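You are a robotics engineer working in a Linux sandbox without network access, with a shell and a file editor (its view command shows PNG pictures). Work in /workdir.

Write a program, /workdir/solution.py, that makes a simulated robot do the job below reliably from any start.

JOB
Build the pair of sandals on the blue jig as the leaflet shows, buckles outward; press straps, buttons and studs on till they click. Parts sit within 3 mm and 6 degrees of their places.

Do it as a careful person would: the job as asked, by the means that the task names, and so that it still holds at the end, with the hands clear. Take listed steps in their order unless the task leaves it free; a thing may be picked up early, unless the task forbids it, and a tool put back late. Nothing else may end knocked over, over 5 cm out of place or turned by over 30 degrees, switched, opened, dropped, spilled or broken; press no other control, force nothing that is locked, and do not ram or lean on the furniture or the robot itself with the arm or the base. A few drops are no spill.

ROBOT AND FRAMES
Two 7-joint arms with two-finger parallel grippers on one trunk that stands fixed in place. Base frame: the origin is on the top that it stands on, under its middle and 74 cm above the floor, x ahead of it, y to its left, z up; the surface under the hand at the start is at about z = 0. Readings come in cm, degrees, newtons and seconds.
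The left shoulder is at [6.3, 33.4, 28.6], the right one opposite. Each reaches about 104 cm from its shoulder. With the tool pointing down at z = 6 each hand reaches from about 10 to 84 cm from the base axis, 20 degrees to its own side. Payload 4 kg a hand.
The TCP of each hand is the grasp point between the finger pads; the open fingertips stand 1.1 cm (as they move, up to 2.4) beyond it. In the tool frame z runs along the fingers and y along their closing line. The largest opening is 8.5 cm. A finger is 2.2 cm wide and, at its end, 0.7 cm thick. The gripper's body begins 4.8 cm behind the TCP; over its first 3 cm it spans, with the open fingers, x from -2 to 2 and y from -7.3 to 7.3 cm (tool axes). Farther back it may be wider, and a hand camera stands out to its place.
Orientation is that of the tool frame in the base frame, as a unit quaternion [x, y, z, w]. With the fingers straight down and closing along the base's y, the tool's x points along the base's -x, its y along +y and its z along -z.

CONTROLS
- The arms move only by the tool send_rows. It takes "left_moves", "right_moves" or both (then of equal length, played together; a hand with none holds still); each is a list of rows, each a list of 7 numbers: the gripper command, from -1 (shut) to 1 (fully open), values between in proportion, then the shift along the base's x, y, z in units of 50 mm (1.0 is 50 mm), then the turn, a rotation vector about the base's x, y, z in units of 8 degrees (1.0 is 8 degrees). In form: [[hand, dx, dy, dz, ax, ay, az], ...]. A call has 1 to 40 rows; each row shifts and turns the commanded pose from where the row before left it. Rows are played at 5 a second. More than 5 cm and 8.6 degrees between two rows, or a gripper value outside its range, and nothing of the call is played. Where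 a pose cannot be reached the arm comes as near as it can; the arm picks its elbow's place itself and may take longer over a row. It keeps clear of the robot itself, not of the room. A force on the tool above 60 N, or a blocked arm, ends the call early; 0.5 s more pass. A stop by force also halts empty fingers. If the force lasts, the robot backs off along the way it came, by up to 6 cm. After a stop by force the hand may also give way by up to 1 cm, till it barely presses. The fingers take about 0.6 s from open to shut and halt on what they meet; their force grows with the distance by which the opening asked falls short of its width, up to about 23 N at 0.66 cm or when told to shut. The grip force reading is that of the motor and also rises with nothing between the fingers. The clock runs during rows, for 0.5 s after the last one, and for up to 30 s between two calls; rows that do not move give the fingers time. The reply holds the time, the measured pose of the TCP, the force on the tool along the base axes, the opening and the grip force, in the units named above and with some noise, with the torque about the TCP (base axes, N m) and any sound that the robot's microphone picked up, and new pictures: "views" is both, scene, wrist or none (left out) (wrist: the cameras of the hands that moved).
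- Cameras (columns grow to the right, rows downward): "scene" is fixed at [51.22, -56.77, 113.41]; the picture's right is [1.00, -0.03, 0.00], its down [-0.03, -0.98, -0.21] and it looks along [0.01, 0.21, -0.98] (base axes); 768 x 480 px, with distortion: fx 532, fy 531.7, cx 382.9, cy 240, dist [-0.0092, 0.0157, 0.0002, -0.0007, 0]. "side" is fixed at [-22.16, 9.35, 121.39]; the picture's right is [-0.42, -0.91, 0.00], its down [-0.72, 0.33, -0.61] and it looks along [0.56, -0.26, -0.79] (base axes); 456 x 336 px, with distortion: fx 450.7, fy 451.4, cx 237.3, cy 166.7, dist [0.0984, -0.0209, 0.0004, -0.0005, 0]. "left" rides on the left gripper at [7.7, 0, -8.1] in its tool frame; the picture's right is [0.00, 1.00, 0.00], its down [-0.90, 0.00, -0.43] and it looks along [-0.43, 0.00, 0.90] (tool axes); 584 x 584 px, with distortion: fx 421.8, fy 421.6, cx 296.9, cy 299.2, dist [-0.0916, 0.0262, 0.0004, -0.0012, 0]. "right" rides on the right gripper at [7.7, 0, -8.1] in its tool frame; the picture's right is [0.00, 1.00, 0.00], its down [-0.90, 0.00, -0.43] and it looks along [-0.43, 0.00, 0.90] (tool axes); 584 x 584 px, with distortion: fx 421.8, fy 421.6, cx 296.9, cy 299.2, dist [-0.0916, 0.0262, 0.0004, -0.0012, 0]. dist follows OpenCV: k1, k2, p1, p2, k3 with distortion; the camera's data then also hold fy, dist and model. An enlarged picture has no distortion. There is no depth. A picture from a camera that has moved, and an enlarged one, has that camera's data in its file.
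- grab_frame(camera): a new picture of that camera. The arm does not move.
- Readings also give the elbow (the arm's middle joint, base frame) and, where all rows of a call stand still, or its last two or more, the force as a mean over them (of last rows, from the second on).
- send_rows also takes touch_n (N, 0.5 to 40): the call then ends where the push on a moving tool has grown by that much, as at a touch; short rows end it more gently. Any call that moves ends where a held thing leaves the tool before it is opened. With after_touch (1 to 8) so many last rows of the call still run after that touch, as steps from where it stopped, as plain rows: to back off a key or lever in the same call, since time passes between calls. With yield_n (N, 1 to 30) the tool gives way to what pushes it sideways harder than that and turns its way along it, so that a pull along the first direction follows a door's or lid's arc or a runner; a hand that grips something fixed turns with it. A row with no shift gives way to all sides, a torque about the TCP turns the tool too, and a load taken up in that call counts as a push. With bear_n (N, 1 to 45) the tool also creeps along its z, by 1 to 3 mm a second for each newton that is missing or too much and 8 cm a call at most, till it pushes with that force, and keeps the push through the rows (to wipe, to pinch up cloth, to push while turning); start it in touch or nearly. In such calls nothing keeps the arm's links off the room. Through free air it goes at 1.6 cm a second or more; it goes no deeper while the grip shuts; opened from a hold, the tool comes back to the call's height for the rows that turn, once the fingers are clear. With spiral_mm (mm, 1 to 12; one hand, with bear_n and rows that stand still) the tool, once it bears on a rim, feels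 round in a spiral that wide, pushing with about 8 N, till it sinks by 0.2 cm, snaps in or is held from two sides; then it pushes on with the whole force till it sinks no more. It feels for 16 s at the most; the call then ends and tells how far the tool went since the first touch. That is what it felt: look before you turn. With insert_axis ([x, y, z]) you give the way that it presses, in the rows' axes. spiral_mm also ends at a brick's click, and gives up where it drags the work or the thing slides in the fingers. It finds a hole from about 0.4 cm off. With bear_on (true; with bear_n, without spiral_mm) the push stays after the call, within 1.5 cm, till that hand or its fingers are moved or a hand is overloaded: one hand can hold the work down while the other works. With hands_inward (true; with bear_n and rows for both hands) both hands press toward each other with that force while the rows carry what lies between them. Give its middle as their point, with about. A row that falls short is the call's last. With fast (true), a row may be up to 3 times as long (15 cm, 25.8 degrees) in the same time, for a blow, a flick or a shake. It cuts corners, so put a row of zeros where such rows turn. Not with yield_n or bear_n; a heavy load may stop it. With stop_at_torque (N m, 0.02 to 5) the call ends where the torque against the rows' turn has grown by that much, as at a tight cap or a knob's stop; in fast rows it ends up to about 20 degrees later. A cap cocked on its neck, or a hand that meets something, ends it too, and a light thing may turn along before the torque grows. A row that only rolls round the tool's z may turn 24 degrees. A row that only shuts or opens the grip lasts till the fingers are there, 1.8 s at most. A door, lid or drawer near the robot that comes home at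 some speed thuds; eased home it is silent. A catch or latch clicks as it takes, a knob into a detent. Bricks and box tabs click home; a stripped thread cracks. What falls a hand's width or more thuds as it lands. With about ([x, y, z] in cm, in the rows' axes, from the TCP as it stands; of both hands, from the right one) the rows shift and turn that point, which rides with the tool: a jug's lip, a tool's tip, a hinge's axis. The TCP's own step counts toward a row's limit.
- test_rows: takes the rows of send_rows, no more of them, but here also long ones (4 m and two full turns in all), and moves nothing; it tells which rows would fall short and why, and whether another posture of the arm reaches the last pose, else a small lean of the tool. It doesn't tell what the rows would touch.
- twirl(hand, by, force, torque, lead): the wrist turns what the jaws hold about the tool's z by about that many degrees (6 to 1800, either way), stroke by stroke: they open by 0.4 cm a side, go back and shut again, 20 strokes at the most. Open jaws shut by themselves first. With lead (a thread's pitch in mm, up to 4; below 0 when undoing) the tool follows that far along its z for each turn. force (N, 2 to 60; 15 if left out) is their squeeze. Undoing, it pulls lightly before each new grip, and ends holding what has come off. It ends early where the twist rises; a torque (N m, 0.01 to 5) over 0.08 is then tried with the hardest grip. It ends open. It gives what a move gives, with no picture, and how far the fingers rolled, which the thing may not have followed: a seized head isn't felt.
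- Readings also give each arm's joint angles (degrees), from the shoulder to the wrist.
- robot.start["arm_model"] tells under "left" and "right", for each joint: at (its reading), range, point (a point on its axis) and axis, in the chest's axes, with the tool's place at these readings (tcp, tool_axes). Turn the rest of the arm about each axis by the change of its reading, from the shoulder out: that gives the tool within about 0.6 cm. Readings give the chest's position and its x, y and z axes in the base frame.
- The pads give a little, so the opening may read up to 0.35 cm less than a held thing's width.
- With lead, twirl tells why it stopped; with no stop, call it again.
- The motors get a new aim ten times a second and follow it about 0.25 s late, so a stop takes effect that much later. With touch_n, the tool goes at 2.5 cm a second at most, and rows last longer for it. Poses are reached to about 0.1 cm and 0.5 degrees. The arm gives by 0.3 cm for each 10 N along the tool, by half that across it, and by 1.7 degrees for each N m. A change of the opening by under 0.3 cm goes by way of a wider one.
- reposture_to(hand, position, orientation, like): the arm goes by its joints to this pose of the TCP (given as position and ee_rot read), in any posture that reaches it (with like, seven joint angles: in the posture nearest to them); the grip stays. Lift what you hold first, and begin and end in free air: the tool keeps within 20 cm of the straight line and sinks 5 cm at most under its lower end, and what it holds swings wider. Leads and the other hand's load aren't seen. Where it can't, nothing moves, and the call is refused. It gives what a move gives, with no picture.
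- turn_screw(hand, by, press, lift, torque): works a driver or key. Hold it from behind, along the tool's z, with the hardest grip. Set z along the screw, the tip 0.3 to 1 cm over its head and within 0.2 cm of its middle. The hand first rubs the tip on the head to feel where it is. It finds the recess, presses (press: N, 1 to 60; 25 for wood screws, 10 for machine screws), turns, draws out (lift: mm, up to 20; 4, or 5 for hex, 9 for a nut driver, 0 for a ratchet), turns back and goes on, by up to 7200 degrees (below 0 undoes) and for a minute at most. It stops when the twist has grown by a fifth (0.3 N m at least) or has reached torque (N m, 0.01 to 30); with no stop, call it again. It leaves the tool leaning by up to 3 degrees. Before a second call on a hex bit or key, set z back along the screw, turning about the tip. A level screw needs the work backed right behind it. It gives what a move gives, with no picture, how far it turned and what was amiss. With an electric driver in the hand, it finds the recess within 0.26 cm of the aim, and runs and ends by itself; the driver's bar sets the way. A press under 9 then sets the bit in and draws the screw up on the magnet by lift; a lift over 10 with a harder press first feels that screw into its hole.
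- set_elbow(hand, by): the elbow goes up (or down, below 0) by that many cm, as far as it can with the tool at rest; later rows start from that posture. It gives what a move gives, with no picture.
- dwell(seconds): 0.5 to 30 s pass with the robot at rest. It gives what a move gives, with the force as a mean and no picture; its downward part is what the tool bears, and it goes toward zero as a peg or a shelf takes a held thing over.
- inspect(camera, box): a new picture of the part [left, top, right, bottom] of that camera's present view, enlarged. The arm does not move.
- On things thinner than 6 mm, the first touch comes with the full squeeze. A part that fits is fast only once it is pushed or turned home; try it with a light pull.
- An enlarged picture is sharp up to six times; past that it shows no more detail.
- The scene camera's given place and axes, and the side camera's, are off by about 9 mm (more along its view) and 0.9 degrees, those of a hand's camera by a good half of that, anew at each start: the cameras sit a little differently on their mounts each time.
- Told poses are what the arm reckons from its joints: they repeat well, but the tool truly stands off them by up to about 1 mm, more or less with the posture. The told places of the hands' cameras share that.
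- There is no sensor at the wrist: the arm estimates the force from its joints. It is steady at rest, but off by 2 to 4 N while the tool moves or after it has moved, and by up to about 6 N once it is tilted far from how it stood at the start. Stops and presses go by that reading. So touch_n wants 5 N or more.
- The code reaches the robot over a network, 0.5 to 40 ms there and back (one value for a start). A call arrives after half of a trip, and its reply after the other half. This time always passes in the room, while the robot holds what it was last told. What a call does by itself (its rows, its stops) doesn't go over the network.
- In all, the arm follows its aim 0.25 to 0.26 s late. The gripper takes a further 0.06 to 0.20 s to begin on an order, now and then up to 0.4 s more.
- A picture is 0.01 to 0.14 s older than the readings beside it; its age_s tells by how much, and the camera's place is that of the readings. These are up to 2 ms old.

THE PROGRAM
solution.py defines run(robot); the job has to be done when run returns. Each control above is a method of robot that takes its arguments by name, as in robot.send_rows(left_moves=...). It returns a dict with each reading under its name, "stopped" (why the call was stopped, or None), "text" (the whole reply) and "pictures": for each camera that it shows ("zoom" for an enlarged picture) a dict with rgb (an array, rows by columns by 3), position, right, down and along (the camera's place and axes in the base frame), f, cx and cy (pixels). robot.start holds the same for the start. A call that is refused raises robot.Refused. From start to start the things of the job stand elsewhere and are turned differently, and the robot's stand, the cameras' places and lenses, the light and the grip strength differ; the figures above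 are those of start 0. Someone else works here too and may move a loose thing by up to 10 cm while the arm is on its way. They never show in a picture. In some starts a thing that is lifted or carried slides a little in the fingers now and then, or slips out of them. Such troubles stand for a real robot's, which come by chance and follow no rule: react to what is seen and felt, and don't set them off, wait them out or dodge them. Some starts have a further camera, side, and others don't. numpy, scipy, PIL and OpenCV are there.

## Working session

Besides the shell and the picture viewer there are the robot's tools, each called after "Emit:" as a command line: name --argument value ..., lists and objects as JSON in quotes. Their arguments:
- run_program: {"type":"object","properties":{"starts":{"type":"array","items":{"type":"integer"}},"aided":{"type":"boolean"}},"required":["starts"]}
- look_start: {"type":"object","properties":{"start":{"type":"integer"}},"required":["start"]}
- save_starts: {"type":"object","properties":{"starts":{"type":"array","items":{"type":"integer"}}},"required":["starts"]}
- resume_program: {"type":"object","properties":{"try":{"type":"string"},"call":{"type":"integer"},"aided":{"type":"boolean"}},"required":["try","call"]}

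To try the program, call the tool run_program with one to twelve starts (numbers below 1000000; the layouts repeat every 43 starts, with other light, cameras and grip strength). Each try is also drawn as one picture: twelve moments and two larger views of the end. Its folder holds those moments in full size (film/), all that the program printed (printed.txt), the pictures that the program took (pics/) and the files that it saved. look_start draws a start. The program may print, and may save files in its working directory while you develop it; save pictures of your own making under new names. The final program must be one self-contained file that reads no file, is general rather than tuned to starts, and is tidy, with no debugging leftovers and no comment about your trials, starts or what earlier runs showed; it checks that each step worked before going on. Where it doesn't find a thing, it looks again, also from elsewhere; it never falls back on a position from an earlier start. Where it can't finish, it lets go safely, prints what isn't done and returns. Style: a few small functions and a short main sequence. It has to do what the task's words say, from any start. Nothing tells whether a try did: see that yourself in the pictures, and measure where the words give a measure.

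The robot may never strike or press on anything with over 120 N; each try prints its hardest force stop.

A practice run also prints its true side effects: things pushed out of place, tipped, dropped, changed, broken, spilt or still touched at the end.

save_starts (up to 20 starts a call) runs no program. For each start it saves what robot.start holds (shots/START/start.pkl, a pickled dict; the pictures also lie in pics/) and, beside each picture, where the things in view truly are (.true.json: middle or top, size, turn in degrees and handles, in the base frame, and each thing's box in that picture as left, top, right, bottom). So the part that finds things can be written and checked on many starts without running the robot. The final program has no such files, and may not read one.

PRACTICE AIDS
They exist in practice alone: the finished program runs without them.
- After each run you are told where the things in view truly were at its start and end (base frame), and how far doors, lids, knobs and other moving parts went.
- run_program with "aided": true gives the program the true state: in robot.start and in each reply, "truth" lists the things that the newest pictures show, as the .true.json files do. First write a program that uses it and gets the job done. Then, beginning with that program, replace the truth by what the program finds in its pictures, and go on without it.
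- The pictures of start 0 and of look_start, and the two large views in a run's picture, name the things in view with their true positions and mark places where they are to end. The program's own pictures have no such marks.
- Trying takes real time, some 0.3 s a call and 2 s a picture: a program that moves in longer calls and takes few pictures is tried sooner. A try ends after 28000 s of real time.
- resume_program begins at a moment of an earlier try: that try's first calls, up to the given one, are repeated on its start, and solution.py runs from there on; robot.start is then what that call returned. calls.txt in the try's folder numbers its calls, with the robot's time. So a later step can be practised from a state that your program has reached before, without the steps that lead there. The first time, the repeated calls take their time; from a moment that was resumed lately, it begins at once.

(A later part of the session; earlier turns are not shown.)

Emit:
run_program --starts '[30,31,32,33,34,35,36,37,38,39,40,41]'

```text
start 30: the program ran to its end; ended at 1097 s after 636 calls; force stops 0; side effects: none; picture: runs/036_start30/film.png
truly, at the start (base frame, cm): left sandal sole middle [23.2, -8.9, 1.2], turned -45.0 degrees; left footbed middle [19.5, -0.1, 2.0], turned -47.0 degrees; heel cushion middle [32.1, 19.2, 0.6], turned 178.0 degrees; large flower middle [29.2, 8.7, 2.0], turned -52.0 degrees; small flower middle [25.5, 13.4, 2.0], turned -52.0 degrees; right sandal sole middle [31.8, -43.4, 1.2], turned 11.0 degrees; right footbed middle [50.6, -45.6, 2.0], turned -40.0 degrees; heel cushion middle [63.4, -34.8, 0.6], turned 56.0 degrees; large flower middle [70.5, -28.4, 2.0], turned -76.0 degrees; small flower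 middle [71.9, -34.2, 2.0], turned -76.0 degrees; left toe strap middle [10.2, -15.4, 3.1], turned -36.0 degrees; left middle strap middle [44.3, 3.2, 3.4], turned 153.0 degrees; left heel strap middle [12.0, 5.3, 2.6], turned 113.0 degrees; flower button middle [35.7, 3.1, 0.6], turned 44.0 degrees; strap stud middle [18.3, 19.7, 0.6], turned 130.0 degrees; right toe strap middle [56.4, -34.5, 3.1], turned 146.0 degrees
truly, at the end (base frame, cm): left sandal sole middle [35.4, -16.1, 2.2], turned -45.0 degrees; left footbed middle [35.3, -16.1, 3.0], turned -45.0 degrees; heel cushion middle [31.2, -20.3, 2.7], turned -166.0 degrees; large flower middle [38.2, -13.2, 6.4], turned -45.0 degrees; small flower middle [38.2, -13.1, 6.9], turned -105.0 degrees; right sandal sole middle [43.9, -24.8, 2.2], turned -46.0 degrees; right footbed middle [44.0, -24.8, 3.0], turned -46.0 degrees; heel cushion middle [39.8, -28.9, 2.7], turned 101.0 degrees; large flower middle [46.9, -21.9, 6.4], turned -105.0 degrees; small flower middle [46.8, -21.9, 6.9], turned -45.0 degrees; left toe strap middle [38.2, -13.1, 4.7], turned -45.0 degrees; left middle strap middle [34.8, -16.4, 5.0], turned -45.0 degrees; left heel strap middle [30.8, -20.5, 4.2], turned -45.0 degrees; flower button middle [38.3, -13.2, 7.8], turned -1.0 degrees; strap stud middle [34.9, -16.5, 8.3], turned 85.0 degrees; right toe strap middle [47.0, -22.0, 4.7], turned -45.0 degrees
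Setback: the left sole is no longer where it was.
Both sandals are built.

start 31: the program ran to its end; ended at 1282 s after 708 calls; force stops 0; side effects: none; picture: runs/036_start31/film.png
truly, at the start (base frame, cm): left sandal sole middle [30.1, -30.6, 1.2], turned -158.0 degrees; left footbed middle [26.3, -4.3, 2.0], turned -54.0 degrees; heel cushion middle [39.8, 0.5, 0.6], turned -7.0 degrees; large flower middle [45.7, 15.7, 2.0], turned -29.0 degrees; small flower middle [40.4, 18.6, 2.0], turned -29.0 degrees; right sandal sole middle [62.2, -32.6, 1.2], turned -53.0 degrees; right footbed middle [68.5, -46.0, 2.0], turned -35.0 degrees; heel cushion middle [46.1, 0.9, 0.6], turned 165.0 degrees; large flower middle [73.7, -22.6, 2.0], turned -59.0 degrees; small flower middle [76.9, -27.7, 2.0], turned -59.0 degrees; left toe strap middle [15.0, -12.7, 3.1], turned -108.0 degrees; left middle strap middle [35.4, 12.9, 3.4], turned 109.0 degrees; left heel strap middle [21.5, 6.2, 2.6], turned 150.0 degrees; flower button middle [32.5, -11.2, 0.6], turned 125.0 degrees; strap stud middle [16.5, 10.0, 0.6], turned 102.0 degrees; right toe strap middle [43.3, -55.1, 3.1], turned -175.0 degrees
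truly, at the end (base frame, cm): left sandal sole middle [42.4, -16.0, 2.2], turned -45.0 degrees; left footbed middle [42.5, -16.0, 3.0], turned -45.0 degrees; heel cushion middle [47.0, -29.0, 2.7], turned -56.0 degrees; large flower middle [45.4, -13.1, 6.4], turned 75.0 degrees; small flower middle [45.3, -13.1, 6.9], turned 15.0 degrees; right sandal sole middle [51.1, -24.9, 2.2], turned -45.0 degrees; right footbed middle [51.2, -24.8, 3.0], turned -45.0 degrees; heel cushion middle [38.3, -20.2, 2.7], turned 154.0 degrees; large flower middle [54.1, -21.9, 6.4], turned -105.0 degrees; small flower middle [54.1, -22.0, 6.9], turned -45.0 degrees; left toe strap middle [45.2, -13.0, 4.7], turned -45.0 degrees; left middle strap middle [41.8, -16.4, 5.0], turned -45.0 degrees; left heel strap middle [37.9, -20.4, 4.2], turned -45.0 degrees; flower button middle [45.3, -13.1, 7.8], turned 75.0 degrees; strap stud middle [41.9, -16.4, 8.3], turned 62.0 degrees; right toe strap middle [54.2, -22.0, 4.7], turned -45.0 degrees
Setback: the left footbed slipped out of the fingers.
Setback: the large flower slipped out of the fingers.
Setback: the small flower slipped out of the fingers.
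Setback: the fingers missed the small flower.
Setback: the fingers missed the small flower.
Both sandals are built.

start 32: the program ran to its end; ended at 1106 s after 626 calls; force stops 0; side effects: none; picture: runs/036_start32/film.png
truly, at the start (base frame, cm): left sandal sole middle [20.6, -26.3, 1.2], turned 49.0 degrees; left footbed middle [16.1, 2.9, 2.0], turned -45.0 degrees; heel cushion middle [6.8, 3.8, 0.6], turned -85.0 degrees; large flower middle [28.5, 9.0, 2.0], turned -45.0 degrees; small flower middle [24.2, 13.3, 2.0], turned -45.0 degrees; right sandal sole middle [39.1, -44.2, 1.2], turned -52.0 degrees; right footbed middle [63.9, -43.9, 2.0], turned -52.0 degrees; heel cushion middle [63.8, -12.9, 0.6], turned -43.0 degrees; large flower middle [68.1, -30.0, 2.0], turned -34.0 degrees; small flower middle [73.1, -33.3, 2.0], turned -34.0 degrees; left toe strap middle [32.1, 17.1, 3.1], turned 90.0 degrees; left middle strap middle [34.3, -3.9, 3.4], turned 152.0 degrees; left heel strap middle [40.7, 6.0, 2.6], turned -168.0 degrees; flower button middle [15.3, -11.9, 0.6], turned 6.0 degrees; strap stud middle [14.4, 16.3, 0.6], turned -130.0 degrees; right toe strap middle [58.8, -23.8, 3.1], turned 79.0 degrees
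truly, at the end (base frame, cm): left sandal sole middle [35.3, -16.0, 2.2], turned -45.0 degrees; left footbed middle [35.3, -16.0, 3.0], turned -45.0 degrees; heel cushion middle [31.1, -20.1, 2.7], turned -165.0 degrees; large flower middle [38.3, -13.1, 6.4], turned -45.0 degrees; small flower middle [38.3, -13.1, 6.9], turned -105.0 degrees; right sandal sole middle [43.9, -24.9, 2.2], turned -45.0 degrees; right footbed middle [43.9, -24.9, 3.0], turned -45.0 degrees; heel cushion middle [39.8, -29.1, 2.7], turned -32.0 degrees; large flower middle [46.8, -22.0, 6.4], turned 15.0 degrees; small flower middle [46.9, -22.0, 6.9], turned -44.0 degrees; left toe strap middle [38.2, -13.0, 4.7], turned -45.0 degrees; left middle strap middle [34.7, -16.3, 5.0], turned -46.0 degrees; left heel strap middle [30.7, -20.3, 4.2], turned -46.0 degrees; flower button middle [38.3, -13.1, 7.8], turned -2.0 degrees; strap stud middle [34.8, -16.4, 8.3], turned -175.0 degrees; right toe strap middle [46.9, -22.1, 4.7], turned -45.0 degrees
Setback: the left sole is no longer where it was.
Setback: the small flower slipped out of the fingers.
Both sandals are built.

start 33: the program ran to its end; ended at 1133 s after 634 calls; force stops 0; side effects: none; picture: runs/036_start33/film.png
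truly, at the start (base frame, cm): left sandal sole middle [41.1, -13.3, 1.2], turned -48.0 degrees; left footbed middle [31.9, -5.5, 2.0], turned -51.0 degrees; heel cushion middle [24.0, -22.2, 0.6], turned -45.0 degrees; large flower middle [43.9, 3.4, 2.0], turned -30.0 degrees; small flower middle [38.7, 6.4, 2.0], turned -30.0 degrees; right sandal sole middle [46.1, -49.2, 1.2], turned -87.0 degrees; right footbed middle [71.8, -39.7, 2.0], turned -45.0 degrees; heel cushion middle [58.9, -12.8, 0.6], turned 34.0 degrees; large flower middle [85.4, -37.7, 2.0], turned -51.0 degrees; small flower middle [89.1, -42.4, 2.0], turned -51.0 degrees; left toe strap middle [33.0, -35.1, 3.1], turned -161.0 degrees; left middle strap middle [23.1, 4.0, 3.4], turned 46.0 degrees; left heel strap middle [54.8, 11.7, 2.6], turned 59.0 degrees; flower button middle [72.0, -25.5, 0.6], turned -123.0 degrees; strap stud middle [27.6, 12.8, 0.6], turned -116.0 degrees; right toe strap middle [95.1, -31.7, 3.1], turned 38.0 degrees
truly, at the end (base frame, cm): left sandal sole middle [49.5, -23.0, 2.2], turned -44.0 degrees; left footbed middle [49.5, -23.0, 3.0], turned -44.0 degrees; heel cushion middle [45.4, -27.2, 2.7], turned -61.0 degrees; large flower middle [52.4, -20.0, 6.4], turned -44.0 degrees; small flower middle [61.1, -28.9, 6.9], turned -105.0 degrees; right sandal sole middle [58.2, -31.9, 2.2], turned -45.0 degrees; right footbed middle [58.2, -31.8, 3.0], turned -45.0 degrees; heel cushion middle [54.1, -36.0, 2.7], turned -11.0 degrees; large flower middle [61.1, -28.9, 6.4], turned -105.0 degrees; small flower middle [52.4, -20.1, 6.9], turned -105.0 degrees; left toe strap middle [52.3, -20.0, 4.7], turned -44.0 degrees; left middle strap middle [48.9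, -23.4, 5.0], turned -45.0 degrees; left heel strap middle [45.0, -27.5, 4.2], turned -44.0 degrees; flower button middle [52.4, -20.1, 7.8], turned -99.0 degrees; strap stud middle [49.0, -23.5, 8.3], turned 140.0 degrees; right toe strap middle [61.2, -29.1, 4.7], turned -45.0 degrees
Both sandals are built.

start 34: the program ran to its end; ended at 839 s after 387 calls; force stops 0; side effects: none; picture: runs/036_start34/film.png
truly, at the start (base frame, cm): left sandal sole middle [26.0, 8.9, 1.2], turned 86.0 degrees; left footbed middle [24.7, 20.4, 2.0], turned -78.0 degrees; heel cushion middle [53.0, 26.9, 0.6], turned -19.0 degrees; large flower middle [44.7, 17.7, 2.0], turned -80.0 degrees; small flower middle [43.6, 23.6, 2.0], turned -80.0 degrees; right sandal sole middle [26.1, -26.7, 1.2], turned -92.0 degrees; right footbed middle [25.8, -39.0, 2.0], turned -60.0 degrees; heel cushion middle [47.4, -29.7, 0.6], turned -84.0 degrees; large flower middle [45.0, -35.6, 2.0], turned -87.0 degrees; small flower middle [45.4, -41.6, 2.0], turned -87.0 degrees; left toe strap middle [59.1, 31.3, 3.1], turned -94.0 degrees; left middle strap middle [36.5, 30.2, 3.4], turned -97.0 degrees; left heel strap middle [4.7, 17.7, 2.6], turned -126.0 degrees; flower button middle [42.9, -11.1, 0.6], turned 6.0 degrees; strap stud middle [29.4, 28.0, 0.6], turned 32.0 degrees; right toe strap middle [8.3, -15.3, 3.1], turned -137.0 degrees
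truly, at the end (base frame, cm): left sandal sole middle [28.6, -1.3, 2.2], turned -89.0 degrees; left footbed middle [28.6, -1.3, 3.0], turned -89.0 degrees; heel cushion middle [22.8, -1.4, 2.7], turned -112.0 degrees; large flower middle [44.7, 17.7, 2.0], turned -80.0 degrees; small flower middle [43.6, 23.6, 2.0], turned -80.0 degrees; right sandal sole middle [28.6, -13.7, 2.2], turned -90.0 degrees; right footbed middle [28.5, -13.7, 3.0], turned -90.0 degrees; heel cushion middle [22.8, -13.7, 2.7], turned -49.0 degrees; large flower middle [45.0, -35.6, 2.0], turned -87.0 degrees; small flower middle [45.4, -41.6, 2.0], turned -87.0 degrees; left toe strap middle [59.1, 31.3, 3.1], turned -94.0 degrees; left middle strap middle [36.5, 30.2, 3.4], turned -97.0 degrees; left heel strap middle [22.3, -1.3, 4.2], turned -89.0 degrees; flower button middle [42.9, -11.1, 0.6], turned 6.0 degrees; strap stud middle [29.4, 28.0, 0.6], turned 32.0 degrees; right toe strap middle [8.3, -15.3, 3.1], turned -137.0 degrees
Setback: neither hand can get at the right heel strap.
Setback: neither hand can get at the right heel strap.
Setback: neither hand can get at the right heel strap.
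Setback: neither hand can get at the right heel strap.
Setback: neither hand can get at the right heel strap.
Setback: neither hand can get at the right heel strap.
Setback: neither hand can get at the right heel strap.
Setback: neither hand can get at the right heel strap.
Setback: neither hand can get at the right heel strap.
Setback: neither hand can get at the right heel strap.
Setback: neither hand can get at the right heel strap.
Setback: neither hand can get at the right heel strap.
Setback: neither hand can get at the right heel strap.
Setback: neither hand can get at the right heel strap.
Setback: neither hand can get at the right heel strap.
Setback: neither hand can get at the right heel strap.
Setback: neither hand can get at the right heel strap.
Setback: neither hand can get at the right heel strap.
Setback: neither hand can get at the right heel strap.
Setback: neither hand can get at the right heel strap.
Setback: neither hand can get at the right heel strap.
Setback: neither hand can get at the right heel strap.
Setback: neither hand can get at the right heel strap.
Setback: neither hand can get at the right heel strap.
Setback: neither hand can get at the right heel strap.
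Setback: neither hand can get at the right heel strap.
Setback: neither hand can get at the right heel strap.
Setback: neither hand can get at the right heel strap.
Setback: neither hand can get at the right heel strap.
Not done, since a step failed again and again. Still to be mounted: right heel strap, left middle strap, right middle strap, left toe strap, right toe strap, large flower, large flower, small flower, small flower, yellow button, green button, yellow stud, green stud.

start 35: the program ran to its end; ended at 1382 s after 770 calls; force stops 0; side effects: none; picture: runs/036_start35/film.png
truly, at the start (base frame, cm): left sandal sole middle [36.6, -3.4, 1.2], turned 118.0 degrees; left footbed middle [19.6, -0.3, 2.0], turned -56.0 degrees; heel cushion middle [21.2, -19.0, 0.6], turned 146.0 degrees; large flower middle [34.6, 10.6, 2.0], turned -45.0 degrees; small flower middle [30.4, 14.9, 2.0], turned -45.0 degrees; right sandal sole middle [36.1, -41.1, 1.2], turned 0.0 degrees; right footbed middle [66.5, -39.1, 2.0], turned -39.0 degrees; heel cushion middle [68.2, -15.5, 0.6], turned 165.0 degrees; large flower middle [81.0, -33.5, 2.0], turned -54.0 degrees; small flower middle [84.6, -38.3, 2.0], turned -54.0 degrees; left toe strap middle [35.4, 19.6, 3.1], turned 134.0 degrees; left middle strap middle [55.3, -6.7, 3.4], turned -63.0 degrees; left heel strap middle [13.7, -16.4, 2.6], turned -150.0 degrees; flower button middle [51.5, 3.3, 0.6], turned 88.0 degrees; strap stud middle [30.0, 5.5, 0.6], turned 19.0 degrees; right toe strap middle [66.1, -49.5, 3.1], turned 42.0 degrees
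truly, at the end (base frame, cm): left sandal sole middle [42.4, -16.1, 2.2], turned -45.0 degrees; left footbed middle [42.4, -16.0, 3.0], turned -45.0 degrees; heel cushion middle [38.2, -20.2, 2.7], turned 170.0 degrees; large flower middle [45.3, -13.2, 6.4], turned -106.0 degrees; small flower middle [45.4, -13.2, 6.9], turned -45.0 degrees; right sandal sole middle [51.1, -24.8, 2.2], turned -46.0 degrees; right footbed middle [51.2, -24.8, 3.0], turned -45.0 degrees; heel cushion middle [47.0, -28.9, 2.7], turned -177.0 degrees; large flower middle [54.1, -21.8, 6.4], turned -105.0 degrees; small flower middle [54.1, -21.9, 6.9], turned -45.0 degrees; left toe strap middle [45.2, -13.1, 4.7], turned -45.0 degrees; left middle strap middle [41.8, -16.4, 5.0], turned -45.0 degrees; left heel strap middle [37.8, -20.4, 4.2], turned -45.0 degrees; flower button middle [45.3, -13.2, 7.8], turned -42.0 degrees; strap stud middle [41.9, -16.5, 8.3], turned 2.0 degrees; right toe strap middle [54.2, -22.0, 4.7], turned -45.0 degrees
Setback: the right sole is no longer where it was.
Setback: the fingers missed the left middle strap.
Both sandals are built.

start 36: the program ran to its end; ended at 1223 s after 670 calls; force stops 0; side effects: none; picture: runs/036_start36/film.png
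truly, at the start (base frame, cm): left sandal sole middle [47.5, -0.4, 1.2], turned -117.0 degrees; left footbed middle [28.8, -6.3, 2.0], turned -51.0 degrees; heel cushion middle [22.4, -20.1, 0.6], turned 56.0 degrees; large flower middle [33.1, 9.8, 2.0], turned -44.0 degrees; small flower middle [28.8, 14.0, 2.0], turned -44.0 degrees; right sandal sole middle [58.5, -35.9, 1.2], turned -47.0 degrees; right footbed middle [66.2, -41.3, 2.0], turned -40.0 degrees; heel cushion middle [42.9, -39.4, 0.6], turned 151.0 degrees; large flower middle [77.6, -20.2, 2.0], turned -53.0 degrees; small flower middle [81.2, -25.0, 2.0], turned -53.0 degrees; left toe strap middle [24.2, 4.4, 3.1], turned -123.0 degrees; left middle strap middle [13.1, -0.2, 3.4], turned 178.0 degrees; left heel strap middle [24.3, 20.4, 2.6], turned 49.0 degrees; flower button middle [34.8, 18.9, 0.6], turned 2.0 degrees; strap stud middle [64.4, -11.1, 0.6], turned 45.0 degrees; right toe strap middle [71.0, -54.3, 3.1], turned 52.0 degrees
truly, at the end (base frame, cm): left sandal sole middle [42.4, -16.0, 2.2], turned -44.0 degrees; left footbed middle [42.4, -16.0, 3.0], turned -44.0 degrees; large flower middle [45.3, -13.0, 6.4], turned -44.0 degrees; small flower middle [45.3, -13.0, 6.9], turned -104.0 degrees; right sandal sole middle [51.0, -24.8, 2.2], turned -45.0 degrees; right footbed middle [51.0, -24.8, 3.0], turned -44.0 degrees; heel cushion middle [46.9, -29.0, 2.7], turned 166.0 degrees; large flower middle [53.9, -21.8, 6.4], turned -45.0 degrees; small flower middle [54.0, -21.9, 6.9], turned -45.0 degrees; left toe strap middle [45.2, -12.9, 4.7], turned -44.0 degrees; left middle strap middle [41.8, -16.4, 5.0], turned -44.0 degrees; left heel strap middle [37.9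, -20.5, 4.2], turned -44.0 degrees; flower button middle [45.3, -13.0, 7.8], turned -56.0 degrees; strap stud middle [41.9, -16.4, 8.3], turned 60.0 degrees; right toe strap middle [54.1, -22.0, 4.7], turned -45.0 degrees; right middle strap middle [50.7, -25.4, 5.0], turned -45.0 degrees
Setback: the large flower slipped out of the fingers.
Both sandals are built.

start 37: the program ran to its end; ended at 1012 s after 576 calls; force stops 0; side effects: none; picture: runs/036_start37/film.png
truly, at the start (base frame, cm): left sandal sole middle [30.5, 16.2, 1.2], turned -87.0 degrees; left footbed middle [34.3, 27.0, 2.0], turned -81.0 degrees; heel cushion middle [55.4, 0.4, 0.6], turned -74.0 degrees; large flower middle [47.4, 16.9, 2.0], turned -113.0 degrees; small flower middle [49.7, 22.4, 2.0], turned -113.0 degrees; right sandal sole middle [20.7, -20.7, 1.2], turned -90.0 degrees; right footbed middle [29.1, -31.6, 2.0], turned -77.0 degrees; heel cushion middle [51.8, -43.1, 0.6], turned -154.0 degrees; large flower middle [43.6, -23.7, 2.0], turned -70.0 degrees; small flower middle [45.7, -29.3, 2.0], turned -70.0 degrees; left toe strap middle [55.6, 31.0, 3.1], turned -104.0 degrees; left middle strap middle [48.1, 42.5, 3.4], turned 9.0 degrees; left heel strap middle [10.7, 17.1, 2.6], turned -44.0 degrees; flower button middle [48.8, -4.0, 0.6], turned -1.0 degrees; strap stud middle [53.5, -6.0, 0.6], turned 137.0 degrees; right toe strap middle [29.7, -41.5, 3.1], turned 5.0 degrees
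truly, at the end (base frame, cm): left sandal sole middle [33.7, 3.7, 2.2], turned -90.0 degrees; left footbed middle [33.7, 3.7, 3.0], turned -90.0 degrees; heel cushion middle [27.8, 3.6, 2.7], turned -51.0 degrees; large flower middle [37.8, 3.6, 6.4], turned -90.0 degrees; small flower middle [37.8, 3.7, 6.9], turned -89.0 degrees; right sandal sole middle [33.6, -8.7, 2.2], turned -91.0 degrees; right footbed middle [33.7, -8.8, 3.0], turned -91.0 degrees; heel cushion middle [27.8, -8.6, 2.7], turned -157.0 degrees; large flower middle [37.8, -8.8, 6.4], turned -30.0 degrees; small flower middle [37.8, -8.7, 6.9], turned -30.0 degrees; left toe strap middle [37.8, 3.8, 4.7], turned -90.0 degrees; left middle strap middle [33.0, 3.8, 5.0], turned -90.0 degrees; left heel strap middle [27.3, 3.8, 4.2], turned -90.0 degrees; flower button middle [37.8, 3.7, 7.8], turned 24.0 degrees; strap stud middle [33.0, 3.7, 8.3], turned 81.0 degrees; right toe strap middle [37.8, -8.9, 4.7], turned -90.0 degrees
Both sandals are built.

start 38: the program ran to its end; ended at 1198 s after 698 calls; force stops 0; side effects: none; picture: runs/036_start38/film.png
truly, at the start (base frame, cm): left sandal sole middle [31.6, -9.1, 1.2], turned -42.0 degrees; left footbed middle [26.9, 0.5, 2.0], turned -39.0 degrees; heel cushion middle [64.4, -12.4, 0.6], turned -20.0 degrees; large flower middle [35.3, 16.6, 2.0], turned -18.0 degrees; small flower middle [29.6, 18.5, 2.0], turned -18.0 degrees; right sandal sole middle [28.6, -37.8, 1.2], turned -100.0 degrees; right footbed middle [66.9, -41.5, 2.0], turned -20.0 degrees; heel cushion middle [72.2, -27.3, 0.6], turned 178.0 degrees; large flower middle [80.3, -28.5, 2.0], turned -55.0 degrees; small flower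 middle [83.8, -33.4, 2.0], turned -55.0 degrees; left toe strap middle [21.9, 21.1, 3.1], turned 53.0 degrees; left middle strap middle [14.9, -17.2, 3.4], turned -178.0 degrees; left heel strap middle [10.9, 0.4, 2.6], turned 136.0 degrees; flower button middle [40.1, 9.4, 0.6], turned 0.0 degrees; strap stud middle [59.6, -3.6, 0.6], turned 33.0 degrees; right toe strap middle [72.3, -18.0, 3.1], turned -174.0 degrees
truly, at the end (base frame, cm): left sandal sole middle [42.3, -16.1, 2.2], turned -45.0 degrees; left footbed middle [42.3, -16.1, 3.0], turned -45.0 degrees; heel cushion middle [38.2, -20.3, 2.7], turned -7.0 degrees; large flower middle [45.3, -13.2, 6.4], turned -45.0 degrees; small flower middle [45.3, -13.2, 6.9], turned -45.0 degrees; right sandal sole middle [51.1, -24.9, 2.2], turned -45.0 degrees; right footbed middle [51.1, -24.8, 3.0], turned -45.0 degrees; heel cushion middle [47.0, -29.0, 2.7], turned 164.0 degrees; large flower middle [54.1, -22.0, 6.4], turned -45.0 degrees; small flower middle [54.0, -21.9, 6.9], turned 15.0 degrees; left toe strap middle [45.2, -13.1, 4.7], turned -45.0 degrees; left middle strap middle [41.7, -16.5, 5.0], turned -45.0 degrees; left heel strap middle [37.8, -20.5, 4.2], turned -45.0 degrees; flower button middle [45.3, -13.2, 7.8], turned -47.0 degrees; strap stud middle [41.8, -16.6, 8.3], turned 49.0 degrees; right toe strap middle [54.1, -22.0, 4.7], turned -45.0 degrees
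Setback: the left sole is no longer where it was.
Setback: the right footbed slipped out of the fingers.
Setback: the left footbed slipped out of the fingers.
Setback: the left footbed slipped out of the fingers.
Setback: the green stud slipped out of the fingers.
Both sandals are built.

start 39: the program ran to its end; ended at 1034 s after 586 calls; force stops 0; side effects: none; picture: runs/036_start39/film.png
truly, at the start (base frame, cm): left sandal sole middle [29.3, -3.5, 1.2], turned -93.0 degrees; left footbed middle [33.9, 8.4, 2.0], turned -100.0 degrees; heel cushion middle [37.6, 20.1, 0.6], turned 33.0 degrees; large flower middle [46.7, 5.1, 2.0], turned -90.0 degrees; small flower middle [46.6, 11.1, 2.0], turned -90.0 degrees; right sandal sole middle [30.8, -43.0, 1.2], turned -90.0 degrees; right footbed middle [35.1, -53.6, 2.0], turned -87.0 degrees; heel cushion middle [23.3, -53.4, 0.6], turned -91.0 degrees; large flower middle [51.1, -52.9, 2.0], turned -87.0 degrees; small flower middle [51.5, -58.9, 2.0], turned -87.0 degrees; left toe strap middle [53.0, 12.0, 3.1], turned 96.0 degrees; left middle strap middle [47.8, 23.3, 3.4], turned 137.0 degrees; left heel strap middle [23.4, 17.3, 2.6], turned -17.0 degrees; flower button middle [53.6, -23.2, 0.6], turned -70.0 degrees; strap stud middle [13.6, -24.4, 0.6], turned -76.0 degrees; right toe strap middle [41.8, -62.0, 3.1], turned -41.0 degrees
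truly, at the end (base frame, cm): left sandal sole middle [33.6, -16.3, 2.2], turned -89.0 degrees; left footbed middle [33.6, -16.2, 3.0], turned -90.0 degrees; heel cushion middle [27.7, -16.3, 2.7], turned 34.0 degrees; large flower middle [37.7, -16.2, 6.4], turned -89.0 degrees; small flower middle [37.7, -16.3, 6.9], turned -90.0 degrees; right sandal sole middle [33.6, -28.7, 2.2], turned -90.0 degrees; right footbed middle [33.7, -28.6, 3.0], turned -90.0 degrees; heel cushion middle [27.8, -28.7, 2.7], turned -90.0 degrees; large flower middle [37.8, -28.7, 6.4], turned -90.0 degrees; small flower middle [37.8, -28.6, 6.9], turned -31.0 degrees; left toe strap middle [37.7, -16.1, 4.7], turned -90.0 degrees; left middle strap middle [32.9, -16.1, 5.0], turned -89.0 degrees; left heel strap middle [27.3, -16.2, 4.2], turned -89.0 degrees; flower button middle [37.7, -16.3, 7.8], turned -44.0 degrees; strap stud middle [32.9, -16.3, 8.3], turned -72.0 degrees; right toe strap middle [37.8, -28.8, 4.7], turned -90.0 degrees
Both sandals are built.

start 40: the program ran to its end; ended at 1155 s after 629 calls; force stops 0; side effects: none; picture: runs/036_start40/film.png
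truly, at the start (base frame, cm): left sandal sole middle [24.2, -13.7, 1.2], turned -92.0 degrees; left footbed middle [26.8, -0.5, 2.0], turned -104.0 degrees; heel cushion middle [31.8, 8.9, 0.6], turned -41.0 degrees; large flower middle [42.8, -4.3, 2.0], turned -66.0 degrees; small flower middle [40.4, 1.2, 2.0], turned -66.0 degrees; right sandal sole middle [31.1, -53.1, 1.2], turned -92.0 degrees; right footbed middle [23.2, -63.9, 2.0], turned -102.0 degrees; heel cushion middle [48.6, -67.4, 0.6], turned 124.0 degrees; large flower middle [36.5, -65.5, 2.0], turned -90.0 degrees; small flower middle [36.5, -71.5, 2.0], turned -90.0 degrees; left toe strap middle [47.4, -13.2, 3.1], turned 25.0 degrees; left middle strap middle [56.7, -1.6, 3.4], turned -17.0 degrees; left heel strap middle [19.9, 14.6, 2.6], turned -78.0 degrees; flower button middle [55.6, -28.6, 0.6], turned 116.0 degrees; strap stud middle [51.7, -24.1, 0.6], turned 12.0 degrees; right toe strap middle [51.2, -47.4, 3.1], turned 10.0 degrees
truly, at the end (base frame, cm): left sandal sole middle [33.7, -26.4, 2.2], turned -89.0 degrees; left footbed middle [33.7, -26.4, 3.0], turned -89.0 degrees; heel cushion middle [27.8, -26.5, 2.7], turned -74.0 degrees; large flower middle [37.8, -26.4, 6.4], turned -89.0 degrees; small flower middle [37.8, -26.4, 6.9], turned -89.0 degrees; right sandal sole middle [33.6, -38.7, 2.2], turned -90.0 degrees; right footbed middle [33.7, -38.7, 3.0], turned -90.0 degrees; heel cushion middle [27.8, -38.7, 2.7], turned 84.0 degrees; large flower middle [37.7, -38.6, 6.4], turned -30.0 degrees; small flower middle [37.7, -38.6, 6.9], turned -30.0 degrees; left toe strap middle [37.8, -26.2, 4.7], turned -89.0 degrees; left middle strap middle [33.0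, -26.2, 5.0], turned -90.0 degrees; left heel strap middle [27.3, -26.4, 4.2], turned -89.0 degrees; flower button middle [37.8, -26.4, 7.8], turned 116.0 degrees; strap stud middle [33.0, -26.4, 8.3], turned 14.0 degrees; right toe strap middle [37.8, -38.8, 4.7], turned -90.0 degrees
Setback: the right sole is no longer where it was.
Both sandals are built.

start 41: the program ran to its end; ended at 1309 s after 719 calls; force stops 0; side effects: none; picture: runs/036_start41/film.png
truly, at the start (base frame, cm): left sandal sole middle [40.8, -14.0, 1.2], turned -41.0 degrees; left footbed middle [25.0, -15.5, 2.0], turned -43.0 degrees; heel cushion middle [61.7, -4.7, 0.6], turned -15.0 degrees; large flower middle [39.2, 5.9, 2.0], turned -49.0 degrees; small flower middle [35.3, 10.4, 2.0], turned -49.0 degrees; right sandal sole middle [60.4, -44.7, 1.2], turned 125.0 degrees; right footbed middle [73.1, -48.0, 2.0], turned -43.0 degrees; heel cushion middle [68.3, -17.2, 0.6], turned 144.0 degrees; large flower middle [80.4, -31.0, 2.0], turned -29.0 degrees; small flower middle [85.7, -33.9, 2.0], turned -29.0 degrees; left toe strap middle [33.0, 0.1, 3.1], turned 14.0 degrees; left middle strap middle [22.8, -1.3, 3.4], turned 100.0 degrees; left heel strap middle [28.6, -38.2, 2.6], turned 166.0 degrees; flower button middle [71.6, -22.8, 0.6], turned -73.0 degrees; strap stud middle [40.4, -0.7, 0.6], turned -143.0 degrees; right toe strap middle [90.3, -41.9, 3.1], turned -125.0 degrees
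truly, at the end (base frame, cm): left sandal sole middle [49.5, -23.1, 2.2], turned -45.0 degrees; left footbed middle [49.5, -23.0, 3.0], turned -45.0 degrees; heel cushion middle [54.1, -36.0, 2.7], turned -60.0 degrees; large flower middle [52.4, -20.2, 6.4], turned -106.0 degrees; small flower middle [52.4, -20.3, 6.9], turned -105.0 degrees; right sandal sole middle [58.2, -31.9, 2.2], turned -45.0 degrees; right footbed middle [58.2, -31.9, 3.0], turned -46.0 degrees; heel cushion middle [45.3, -27.2, 2.7], turned 112.0 degrees; large flower middle [61.2, -29.0, 6.4], turned 15.0 degrees; small flower middle [61.2, -28.9, 6.9], turned -45.0 degrees; left toe strap middle [52.3, -20.1, 4.7], turned -45.0 degrees; left middle strap middle [48.9, -23.5, 5.0], turned -45.0 degrees; left heel strap middle [44.9, -27.5, 4.2], turned -45.0 degrees; flower button middle [52.4, -20.2, 7.8], turned -123.0 degrees; strap stud middle [49.0, -23.6, 8.3], turned 172.0 degrees; right toe strap middle [61.3, -29.0, 4.7], turned -45.0 degrees
Setback: the fingers missed the heel cushion.
Setback: the fingers missed the heel cushion.
Setback: the heel cushion is no longer where it was.
Both sandals are built.
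```

View /workdir/runs/036_start34/film.png

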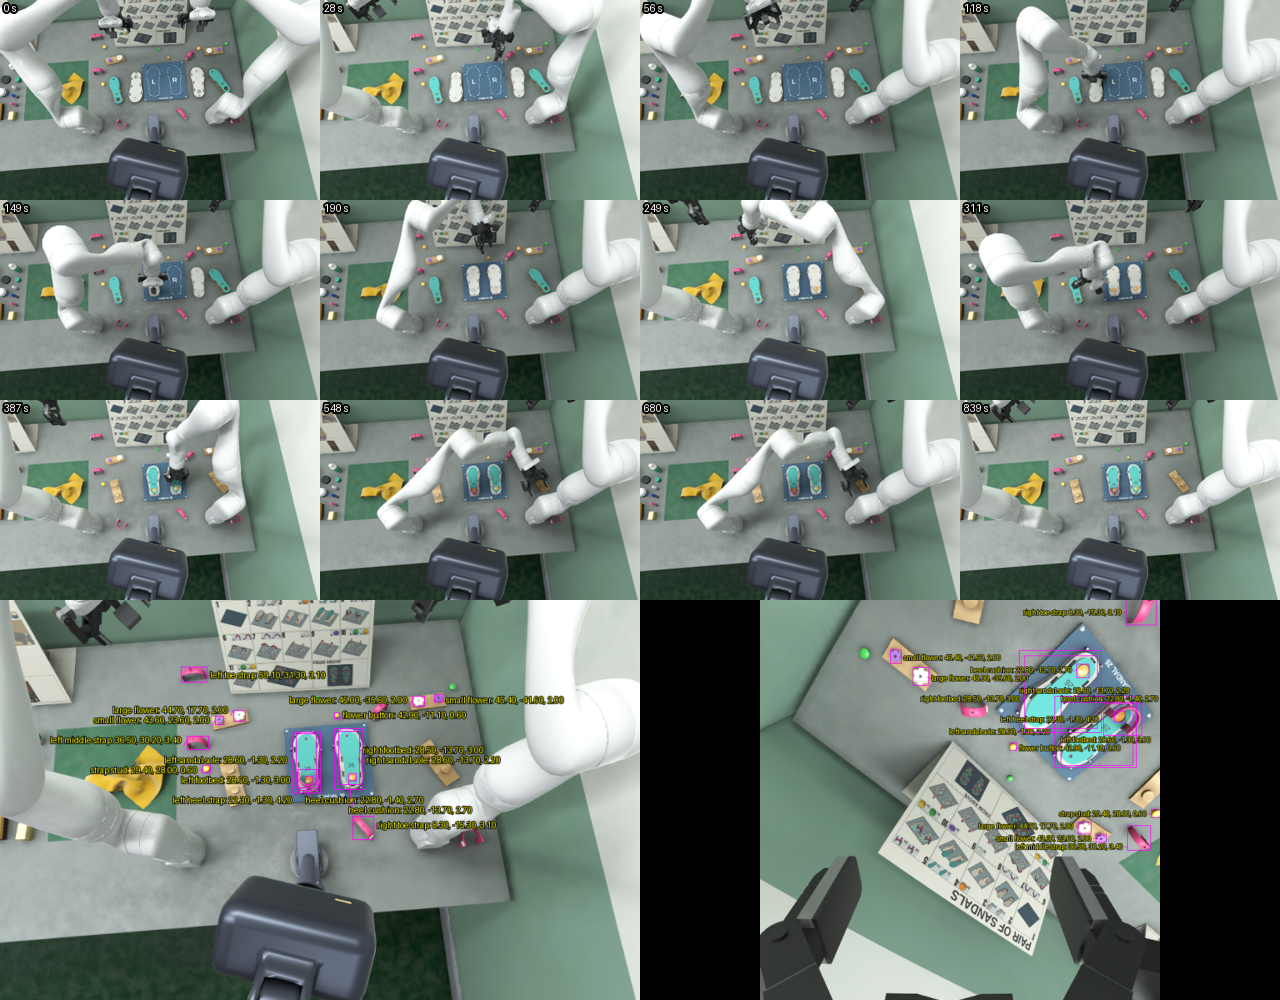

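```bash
cd /workdir; cp solution.py solution_036.py; ls runs/036_start34/film; ls runs/036_start34/pics | grep png | tail -12; tail -30 runs/036_start34/calls.txt | cut -c1-160; cat src/f_plan.py
```

```text
00_0s.png
01_28s.png
02_56s.png
03_118s.png
04_149s.png
05_190s.png
06_249s.png
07_311s.png
08_387s.png
09_548s.png
10_680s.png
11_839s.png
403_zoom.png
406_zoom.png
409_zoom.png
412_zoom.png
414_zoom.png
417_zoom.png
419_zoom.png
422_zoom.png
424_zoom.png
427_zoom.png
430_zoom.png
433_zoom.png
357 747.8 s inspect
358 751.9 s reposture_to
359 756.1 s reposture_to
360 756.1 s inspect
361 769.2 s reposture_to
362 769.3 s inspect
363 773.8 s reposture_to
364 777.4 s reposture_to
365 777.5 s inspect
366 779.8 s reposture_to
367 779.8 s inspect
368 783.9 s reposture_to
369 788.2 s reposture_to
370 788.2 s inspect
371 790.6 s reposture_to
372 790.6 s inspect
373 795.2 s reposture_to
374 798.8 s reposture_to
375 798.9 s inspect
376 801.3 s reposture_to
377 801.4 s inspect
378 805.5 s reposture_to
379 809.6 s reposture_to
380 809.6 s inspect
381 825.2 s reposture_to
382 825.3 s inspect
383 830.0 s reposture_to
384 833.5 s reposture_to
385 833.6 s inspect
386 838.9 s reposture_to
# ---------------------------------------------------------------- planning a carry

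STEEPEST = 65       # the tool's greatest slant near the table
PLAY = 0.9          # how much wider than a part the fingers open


@dataclass(eq=False)
class Seat:
    """The place where a part belongs."""
    shape: Shape
    base: 'Seat'            # the seat of what it is mounted on; None on the table
    offset: np.ndarray      # its pose on that
    entry: float = 0.0      # how far above the seat it first meets what guides it
    floor: float = 0.0      # how high the surface around it stands above its underside
    thing: Thing = None     # the part, once it is there

    @property
    def pose(self):
        return self.base.thing.pose @ self.offset if self.base else self.offset


@dataclass
class Reach:
    """One end of a carry: the tool's pose at the part, and the one above it where free air begins."""
    arm: Arm
    grip: Grip
    hold: np.ndarray        # the tool in the part's frame
    opening: float
    low: np.ndarray
    lift: float             # how far it goes straight up from there
    high: np.ndarray
    joints: np.ndarray
    cost: float
    seat: Seat = None
    grounded: bool = False  # whether the fingertips have to go right down to what the part lies on
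    run_up: tuple = (0, 0, 0)       # how far beside the part the fingers come down


def holds(part, grip):
    """The tool poses, in the part's frame, for a grip: either way round, and tilted about the closing line.

    A tilted finger bears with its lower corner, and one that is all but upright with one side of its pad.
    A round part on its crown is taken so far from that corner that, laid on its side, it meets the table first.
    """
    point, depth, up = grip.point, grip.depth, Z
    if lean(part.pose) > 30:
        point, depth, up = point + 0.4 * Z * (lean(part.pose) < 135), min(0.5, part.shape.size[2] / 2), part.pose[2, :3]
    for flip, tilt in product((-90, 90), (0, 1, -1, 10, -10, 20, -20, 30, -30, 37, -37, 43, -43, 50, -50, 58, -58)):
        cos, sin, _ = heading(abs(tilt))
        sunk = depth + min(sin, 0.14)
        behind = sunk * sin / cos
        chord = min(behind + sunk * cos / max(sin, 0.01), 2.2 / cos)
        from_corner = grip.span / 2 + 0.5 if abs(tilt) == 1 else chord / 2 - behind
        if part.shape.period == 30 and lean(part.pose) > 135 and abs(tilt) >= 30:
            from_corner = 0.58 * cos / sin
        hold, side = frame(point, grip.pitch * Y) @ frame(turn=(grip.angle + flip) * Z), np.copysign(1, tilt)
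        hold = hold @ frame(turn=np.degrees(np.arctan2(up @ hold[:3, 0], up @ hold[:3, 2])) * Y)
        if chord >= grip.span:
            corner = frame((side * from_corner, 0, -sunk), (180 + tilt) * Y)
            yield hold @ corner @ frame((1.1 * side, 0, -fingertip(grip.width)))


def fouls(shape, grip, hold):
    """Whether some other piece of the part is in the way of the fingers or of the hand's body."""
    x, y, z = apply(inv(hold), shape.corners).T
    at_finger = (abs(x) < 1.1) & (abs(abs(y) - grip.width / 2 - 1.3) < 0.7) & (z < fingertip(grip.width))
    return np.any(at_finger | (abs(x - 2.3) < 8) & (z < -7.5))


def lowest_tip(tool, gap):
    return apply(tool, np.vstack(finger_blocks(gap)))[:, 2].min()


def reach_for(bench, arm, part, grip, hold, lift, ignore, aside=0):
    """How the arm gets to a part in this hold and away with it, straight up at first; None if it cannot.

    A hand that stays aside opens wider, and draws the part over as it shuts.
    """
    low, load = part.pose @ hold @ frame(aside * Y), Thing(part.shape, inv(hold))
    joints, opening = arm.posture(low), min(grip.width + PLAY + 2 * abs(aside), WIDE_OPEN)
    if joints is None or slant(low) > STEEPEST:
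        return None
    room = bench.clearance(arm, joints, opening, ignore=ignore)
    start = raised(low, lift)
    back = low[:3, 2] / low[2, 2] * max(CARRY_HEIGHT - underside(part) - lift, 1.5)
    rises = sorted((back, back + 6 * unit(part.centre * [1, 1, 0]), back * Z),
                   key=lambda rise: bench.stray(part.centre + rise) > bench.stray(part.centre) + 2)
    for rise in rises if room > bench.tightest else ():
        way = [arm.posture(frame(share * rise) @ start) for share in (0.25, 0.6, 1)]
        if all(posture is not None for posture in way):
            rooms = [room] + [bench.clearance(arm, posture, grip.width, load, ignore) for posture in way]
            rooms.append(bench.clearance(arm, way[-1], ignore=ignore) - 0.3)
            if min(rooms) > bench.tightest and min(rooms[-2:]) > TIGHTEST:
                cost = 5 * max(slant(low), 2 * slant(low) - 48) + strain(joints) + strain(way[-1])
                cost += 150 * max(1.2 - min(rooms), 0) ** 2 + 300 * abs(aside)
                return Reach(arm, grip, hold, opening, low, lift, frame(rise) @ start, way[-1], cost)
    return None


def tip_left(shape, hold):
    """How far a part in this hold is still tipped over when it is laid down, to settle as upright as can be."""
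    limit = 59 if hold[2, 0] > 0 else 44        # the camera needs room when it is underneath
    least = 89 if shape.period == 30 else 72    # from less, a round part rocks over onto its crown
    return max(slant(hold) - limit - 5, least) if slant(hold) > limit else 0


def drawback(shape, grip, hold):
    """A cost for a hold that is second choice or leaves the part tipped over."""
    tip = tip_left(shape, hold)
    return grip.risk + 40 * (0.5 < slant(hold) < 2) + 16 * tip + 3 * max(tip - 80, 0) ** 2


def from_the_side(bench, part, reach):
    """The reach with as long a run-up as there is room for, to get under the cloth's edge."""
    for shift in np.outer((3, 2, 1, 0), unit(reach.low[:3, 0] * [1, 1, 0])):
        joints = reach.arm.posture(frame(shift) @ reach.low)
        if joints is not None and bench.clearance(reach.arm, joints, reach.opening, ignore=[part]) > 0:
            break
    return replace(reach, run_up=shift, cost=reach.cost + 50 * (3 - norm(shift)))


def doubt(bench, reach):
    """A cost for clutter or cloth under the fingers or before the camera, and for being like pick-ups that failed."""
    width, low = reach.grip.width, reach.low
    tips = apply(low, [(0, side * (width / 2 + PLAY), fingertip(width)) for side in (1, -1)])
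    likeness = [(low[:3, 1] @ old.low[:3, 1]) ** 2 * (width == old.grip.width)
                + (reach.arm is old.arm and abs(reach.joints - old.joints).max() < 40)
                for old in bench.balked if norm(origin(low - old.low)) < 3]
    cloth = bench.veil(tips.mean(0), origin(low @ CAMERA_MOUNT)) / 2 + 50 * (cdist(tips + reach.run_up, bench.cloth) < 2.5).sum()
    return 20 * (cdist(tips, bench.clutter) < 1.6).sum() + cloth + 300 * sum(likeness)


def pick_ups(bench, part, grips, ignore):
    """All the ways to pick a part up as it lies, the most promising first."""
    on_rest = len(part.shape.levels) > 1 and abs(underside(part) - part.shape.levels[0]) < 0.3
    floor = max(underside(part) - 0.7 * on_rest, 0)
    choices = [(drawback(part.shape, grip, hold), grip, hold)
               for grip in grips if grip.leans[0] <= lean(part.pose) < grip.leans[1] for hold in holds(part, grip)]
    for risk, grip, hold in sorted(choices, key=lambda choice: choice[0] + 5 * slant(part.pose @ choice[2])):
        low = part.pose @ hold
        lack = max(floor + 0.1 - lowest_tip(low, grip.width), 0)
        hold = inv(part.pose) @ raised(low, lack)
        glances_off = part.shape.under_edge and abs(low[2, 1]) > 0.2 and lack > 0
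        if lack > (0.3 if lean(part.pose) < 1 else 0.8) or glances_off or fouls(part.shape, grip, hold):
            continue
        for arm in bench.arms:
            for aside in (0,) if grip.mounts or grip.width > 3 else (0, 1, -1):
                if reach := reach_for(bench, arm, part, grip, hold, 1.8, ignore, aside):
                    reach = from_the_side(bench, part, reach) if bench.under_cloth(part) else reach
                    cost = reach.cost + risk + doubt(bench, reach) + bench.effort(arm, reach.joints) / 6
                    yield replace(reach, cost=cost, grounded=lack > 0)
                    break


def set_downs(bench, pick, seat, ignore):
    """All the ways to put a part that is held like this into a seat."""
    if seat.base:
        level = seat.pose[2, 3] + seat.floor + 0.7
        ignore = ignore + [seat.base.thing] + [t for t in bench.mounted if t.pose[2, 3] + t.shape.size[2] < level]
    for spin in range(0, 360, seat.shape.period if seat.base else 360):
        part = Thing(seat.shape, seat.pose @ frame(turn=spin * Z))
        short = max(underside(part) + seat.floor - lowest_tip(part.pose @ pick.hold, pick.grip.width), 0)
        if short < (0.1 if seat.base else 1.5):
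            if reach := reach_for(bench, pick.arm, part, pick.grip, pick.hold, seat.entry + short + 1, ignore):
                swing = abs(reach.joints - pick.joints).max()
                yield replace(reach, seat=seat, cost=reach.cost + 200 * short + swing / 5 + 15 * bench.stray(part.centre))


def best_carry(bench, part, seat, ignore):
    """The cheapest way for an upright part into a seat, as cost, pick-up and set-down."""
    best = np.inf, None, None
    for pick in pick_ups(bench, part, [grip for grip in part.shape.grips if grip.mounts], ignore):
        if 5 * slant(pick.low) + pick.grip.risk + 30 > best[0]:
            break
        if pick.cost + 5 * slant(pick.low) + 25 < best[0]:
            for put in set_downs(bench, pick, seat, ignore):
                best = min(best, (pick.cost + put.cost, pick, put), key=itemgetter(0))
    return best


def free_spots(bench, part, lie):
    """Seats on the bare table with room for a part to lie like this and to settle upright, the handiest first."""
    taken = np.vstack([bench.clutter] + [balls_of(thing)[:, :3] for thing in bench.things()]) * [1, 1, 0]
    grid = apply(bench.jig.pose, [(x, y, 0) for x, y in product(range(-38, 39, 2), range(-34, 25, 2))])
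    rooms = np.minimum(KDTree(taken).query(grid)[0],
                       [room_around(np.r_[spot + Z, 0][None], [bench.jig] + bench.fixtures) for spot in grid])
    away = cdist(grid[:, :2], [arm.shoulder[:2] for arm in bench.arms])
    merit = np.minimum(rooms, part.shape.size.max() / 2 + 6) - np.maximum(abs(away - 46) - 14, 0).min(1)
    merit = np.where((rooms > part.shape.size[0] / 2 + 2) & (away.min(1) > 16), merit - bench.stray(grid) / 2, -np.inf)
    foot = min(part.shape.corners, key=lambda corner: corner @ lie[2, :3])
    lies = [frame((foot - part.shape.centre) * [1, 1, 0]) @ turn @ frame(-foot) for turn in (lie, frame())]
    for _ in range(10):
        spot = grid[merit.argmax()]
        for yaw in range(0, 360, 45) if np.isfinite(merit.max()) else ():
            laid, upright = (Thing(part.shape, frame(spot, yaw * Z) @ pose) for pose in lies)
            off_jig = room_around(np.vstack([balls_of(laid), balls_of(upright)]), [bench.jig])
            if off_jig > 2 and room_around(np.insert(taken, 3, 0, axis=1), [laid, upright]) > 2:
                yield Seat(part.shape, None, laid.pose)
        merit[norm(grid - spot, axis=1) < 10] = -np.inf


def onward_cost(bench, part, seat, ignore):
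    """What it takes to go on with a part that is laid down like this; one that is tipped settles on its side."""
    if lean(part.pose) < 1:
        return best_carry(bench, part, seat, ignore)[0] if seat else 0
    picks = pick_ups(bench, part.leaning(90), part.shape.grips, ignore)
    return next((pick.cost - 150 for pick in picks), np.inf)


def best_stop(bench, part, picks, seat):
    """The cheapest way to a spot from which the part is easier to bring to its seat, as for best_carry."""
    best = np.inf, None, None
    for rank, pick in enumerate(sorted(picks, key=lambda reach: reach.cost)[:24]):
        if best[1] and (rank > 5 or pick.cost + 150 > best[0]):
            break
        lie = frame(turn=tip_left(part.shape, pick.hold) * unit(np.cross(Z, pick.hold[:3, 2])))
        puts = [put for stop in free_spots(bench, part, lie) for put in set_downs(bench, pick, stop, [part])]
        for tried, put in enumerate(sorted(puts, key=lambda reach: reach.cost)):
            if pick.cost + put.cost + 120 + 8 * tried < best[0]:
                onward = onward_cost(bench, Thing(part.shape, put.seat.pose), seat, [part])
                best = min(best, (pick.cost + put.cost + min(onward, 1200), pick, put), key=itemgetter(0))
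    return best


def plan_carry(bench, part, seat=None):
    """Pick-up and set-down of the next carry: into the seat if that can be, or else to a handier spot."""
    cost, pick, put = best_carry(bench, part, seat, [part]) if seat and lean(part.pose) < 1 else (np.inf, None, None)
    if cost > 700:
        picks = islice(pick_ups(bench, part, part.shape.grips, [part]), 80)
        _, pick, put = min((cost - 350, pick, put), best_stop(bench, part, picks, seat), key=itemgetter(0))
    return pick, put


def drag_cost(bench, part, shift):
    """How bad it is to draw a part over the table by this much: for what is in the way, and for the next pick-up."""
    way = [replace(part, pose=frame(share * shift) @ part.pose) for share in (0.3, 0.6, 1)]
    room = min(room_around(balls_of(stop), bench.things(part) + bench.fixtures) for stop in way)
    swept = cdist(bench.clutter, [stop.centre for stop in way]) < part.shape.size.max() / 2 + 1
    onward = next((pick.cost for pick in pick_ups(bench, way[-1], part.shape.grips, [part])), 2000)
    cramped = max(45 - min(norm(way[-1].centre - arm.shoulder) for arm in bench.arms), 0)
    return onward + 20 * swept.sum() + 100 * (bench.stray(way[-1].centre) + cramped) + 5000 * (room < 0)


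def plan_drag(bench, part):
    """Both ends of a stroke in which shut fingers, in a strap's loop or behind a part, bring it into the open."""
    ways = sorted(map(heading, range(0, 360, 30)), key=lambda way: drag_cost(bench, part, 7 * way))
    foot = np.r_[part.centre[:2], min(part.centre[2] / 3, 0.4)]
    for way in ways[:6] if underside(part) < 0.5 and not bench.under_cloth(part) else ():
        hooks = part.shape.buckle is not None and way @ unit(part.corners.mean(0) - part.centre) > 0.2
        for back in [0] * int(hooks) + [((part.centre - part.corners) @ way).max() + 2]:
            first, last = (Thing(SPOT, frame(foot + (run - back) * way)) for run in (0, 9))
            for start in sorted(pick_ups(bench, first, SPOT.grips, [part]), key=lambda reach: reach.cost):
                clear = cdist(apply(start.low, hand_points(0)[:, :3]), part.corners).min() > 0.55
                if clear and (end := reach_for(bench, start.arm, last, start.grip, start.hold, 3, [part])):
                    return start, end
    return None
```

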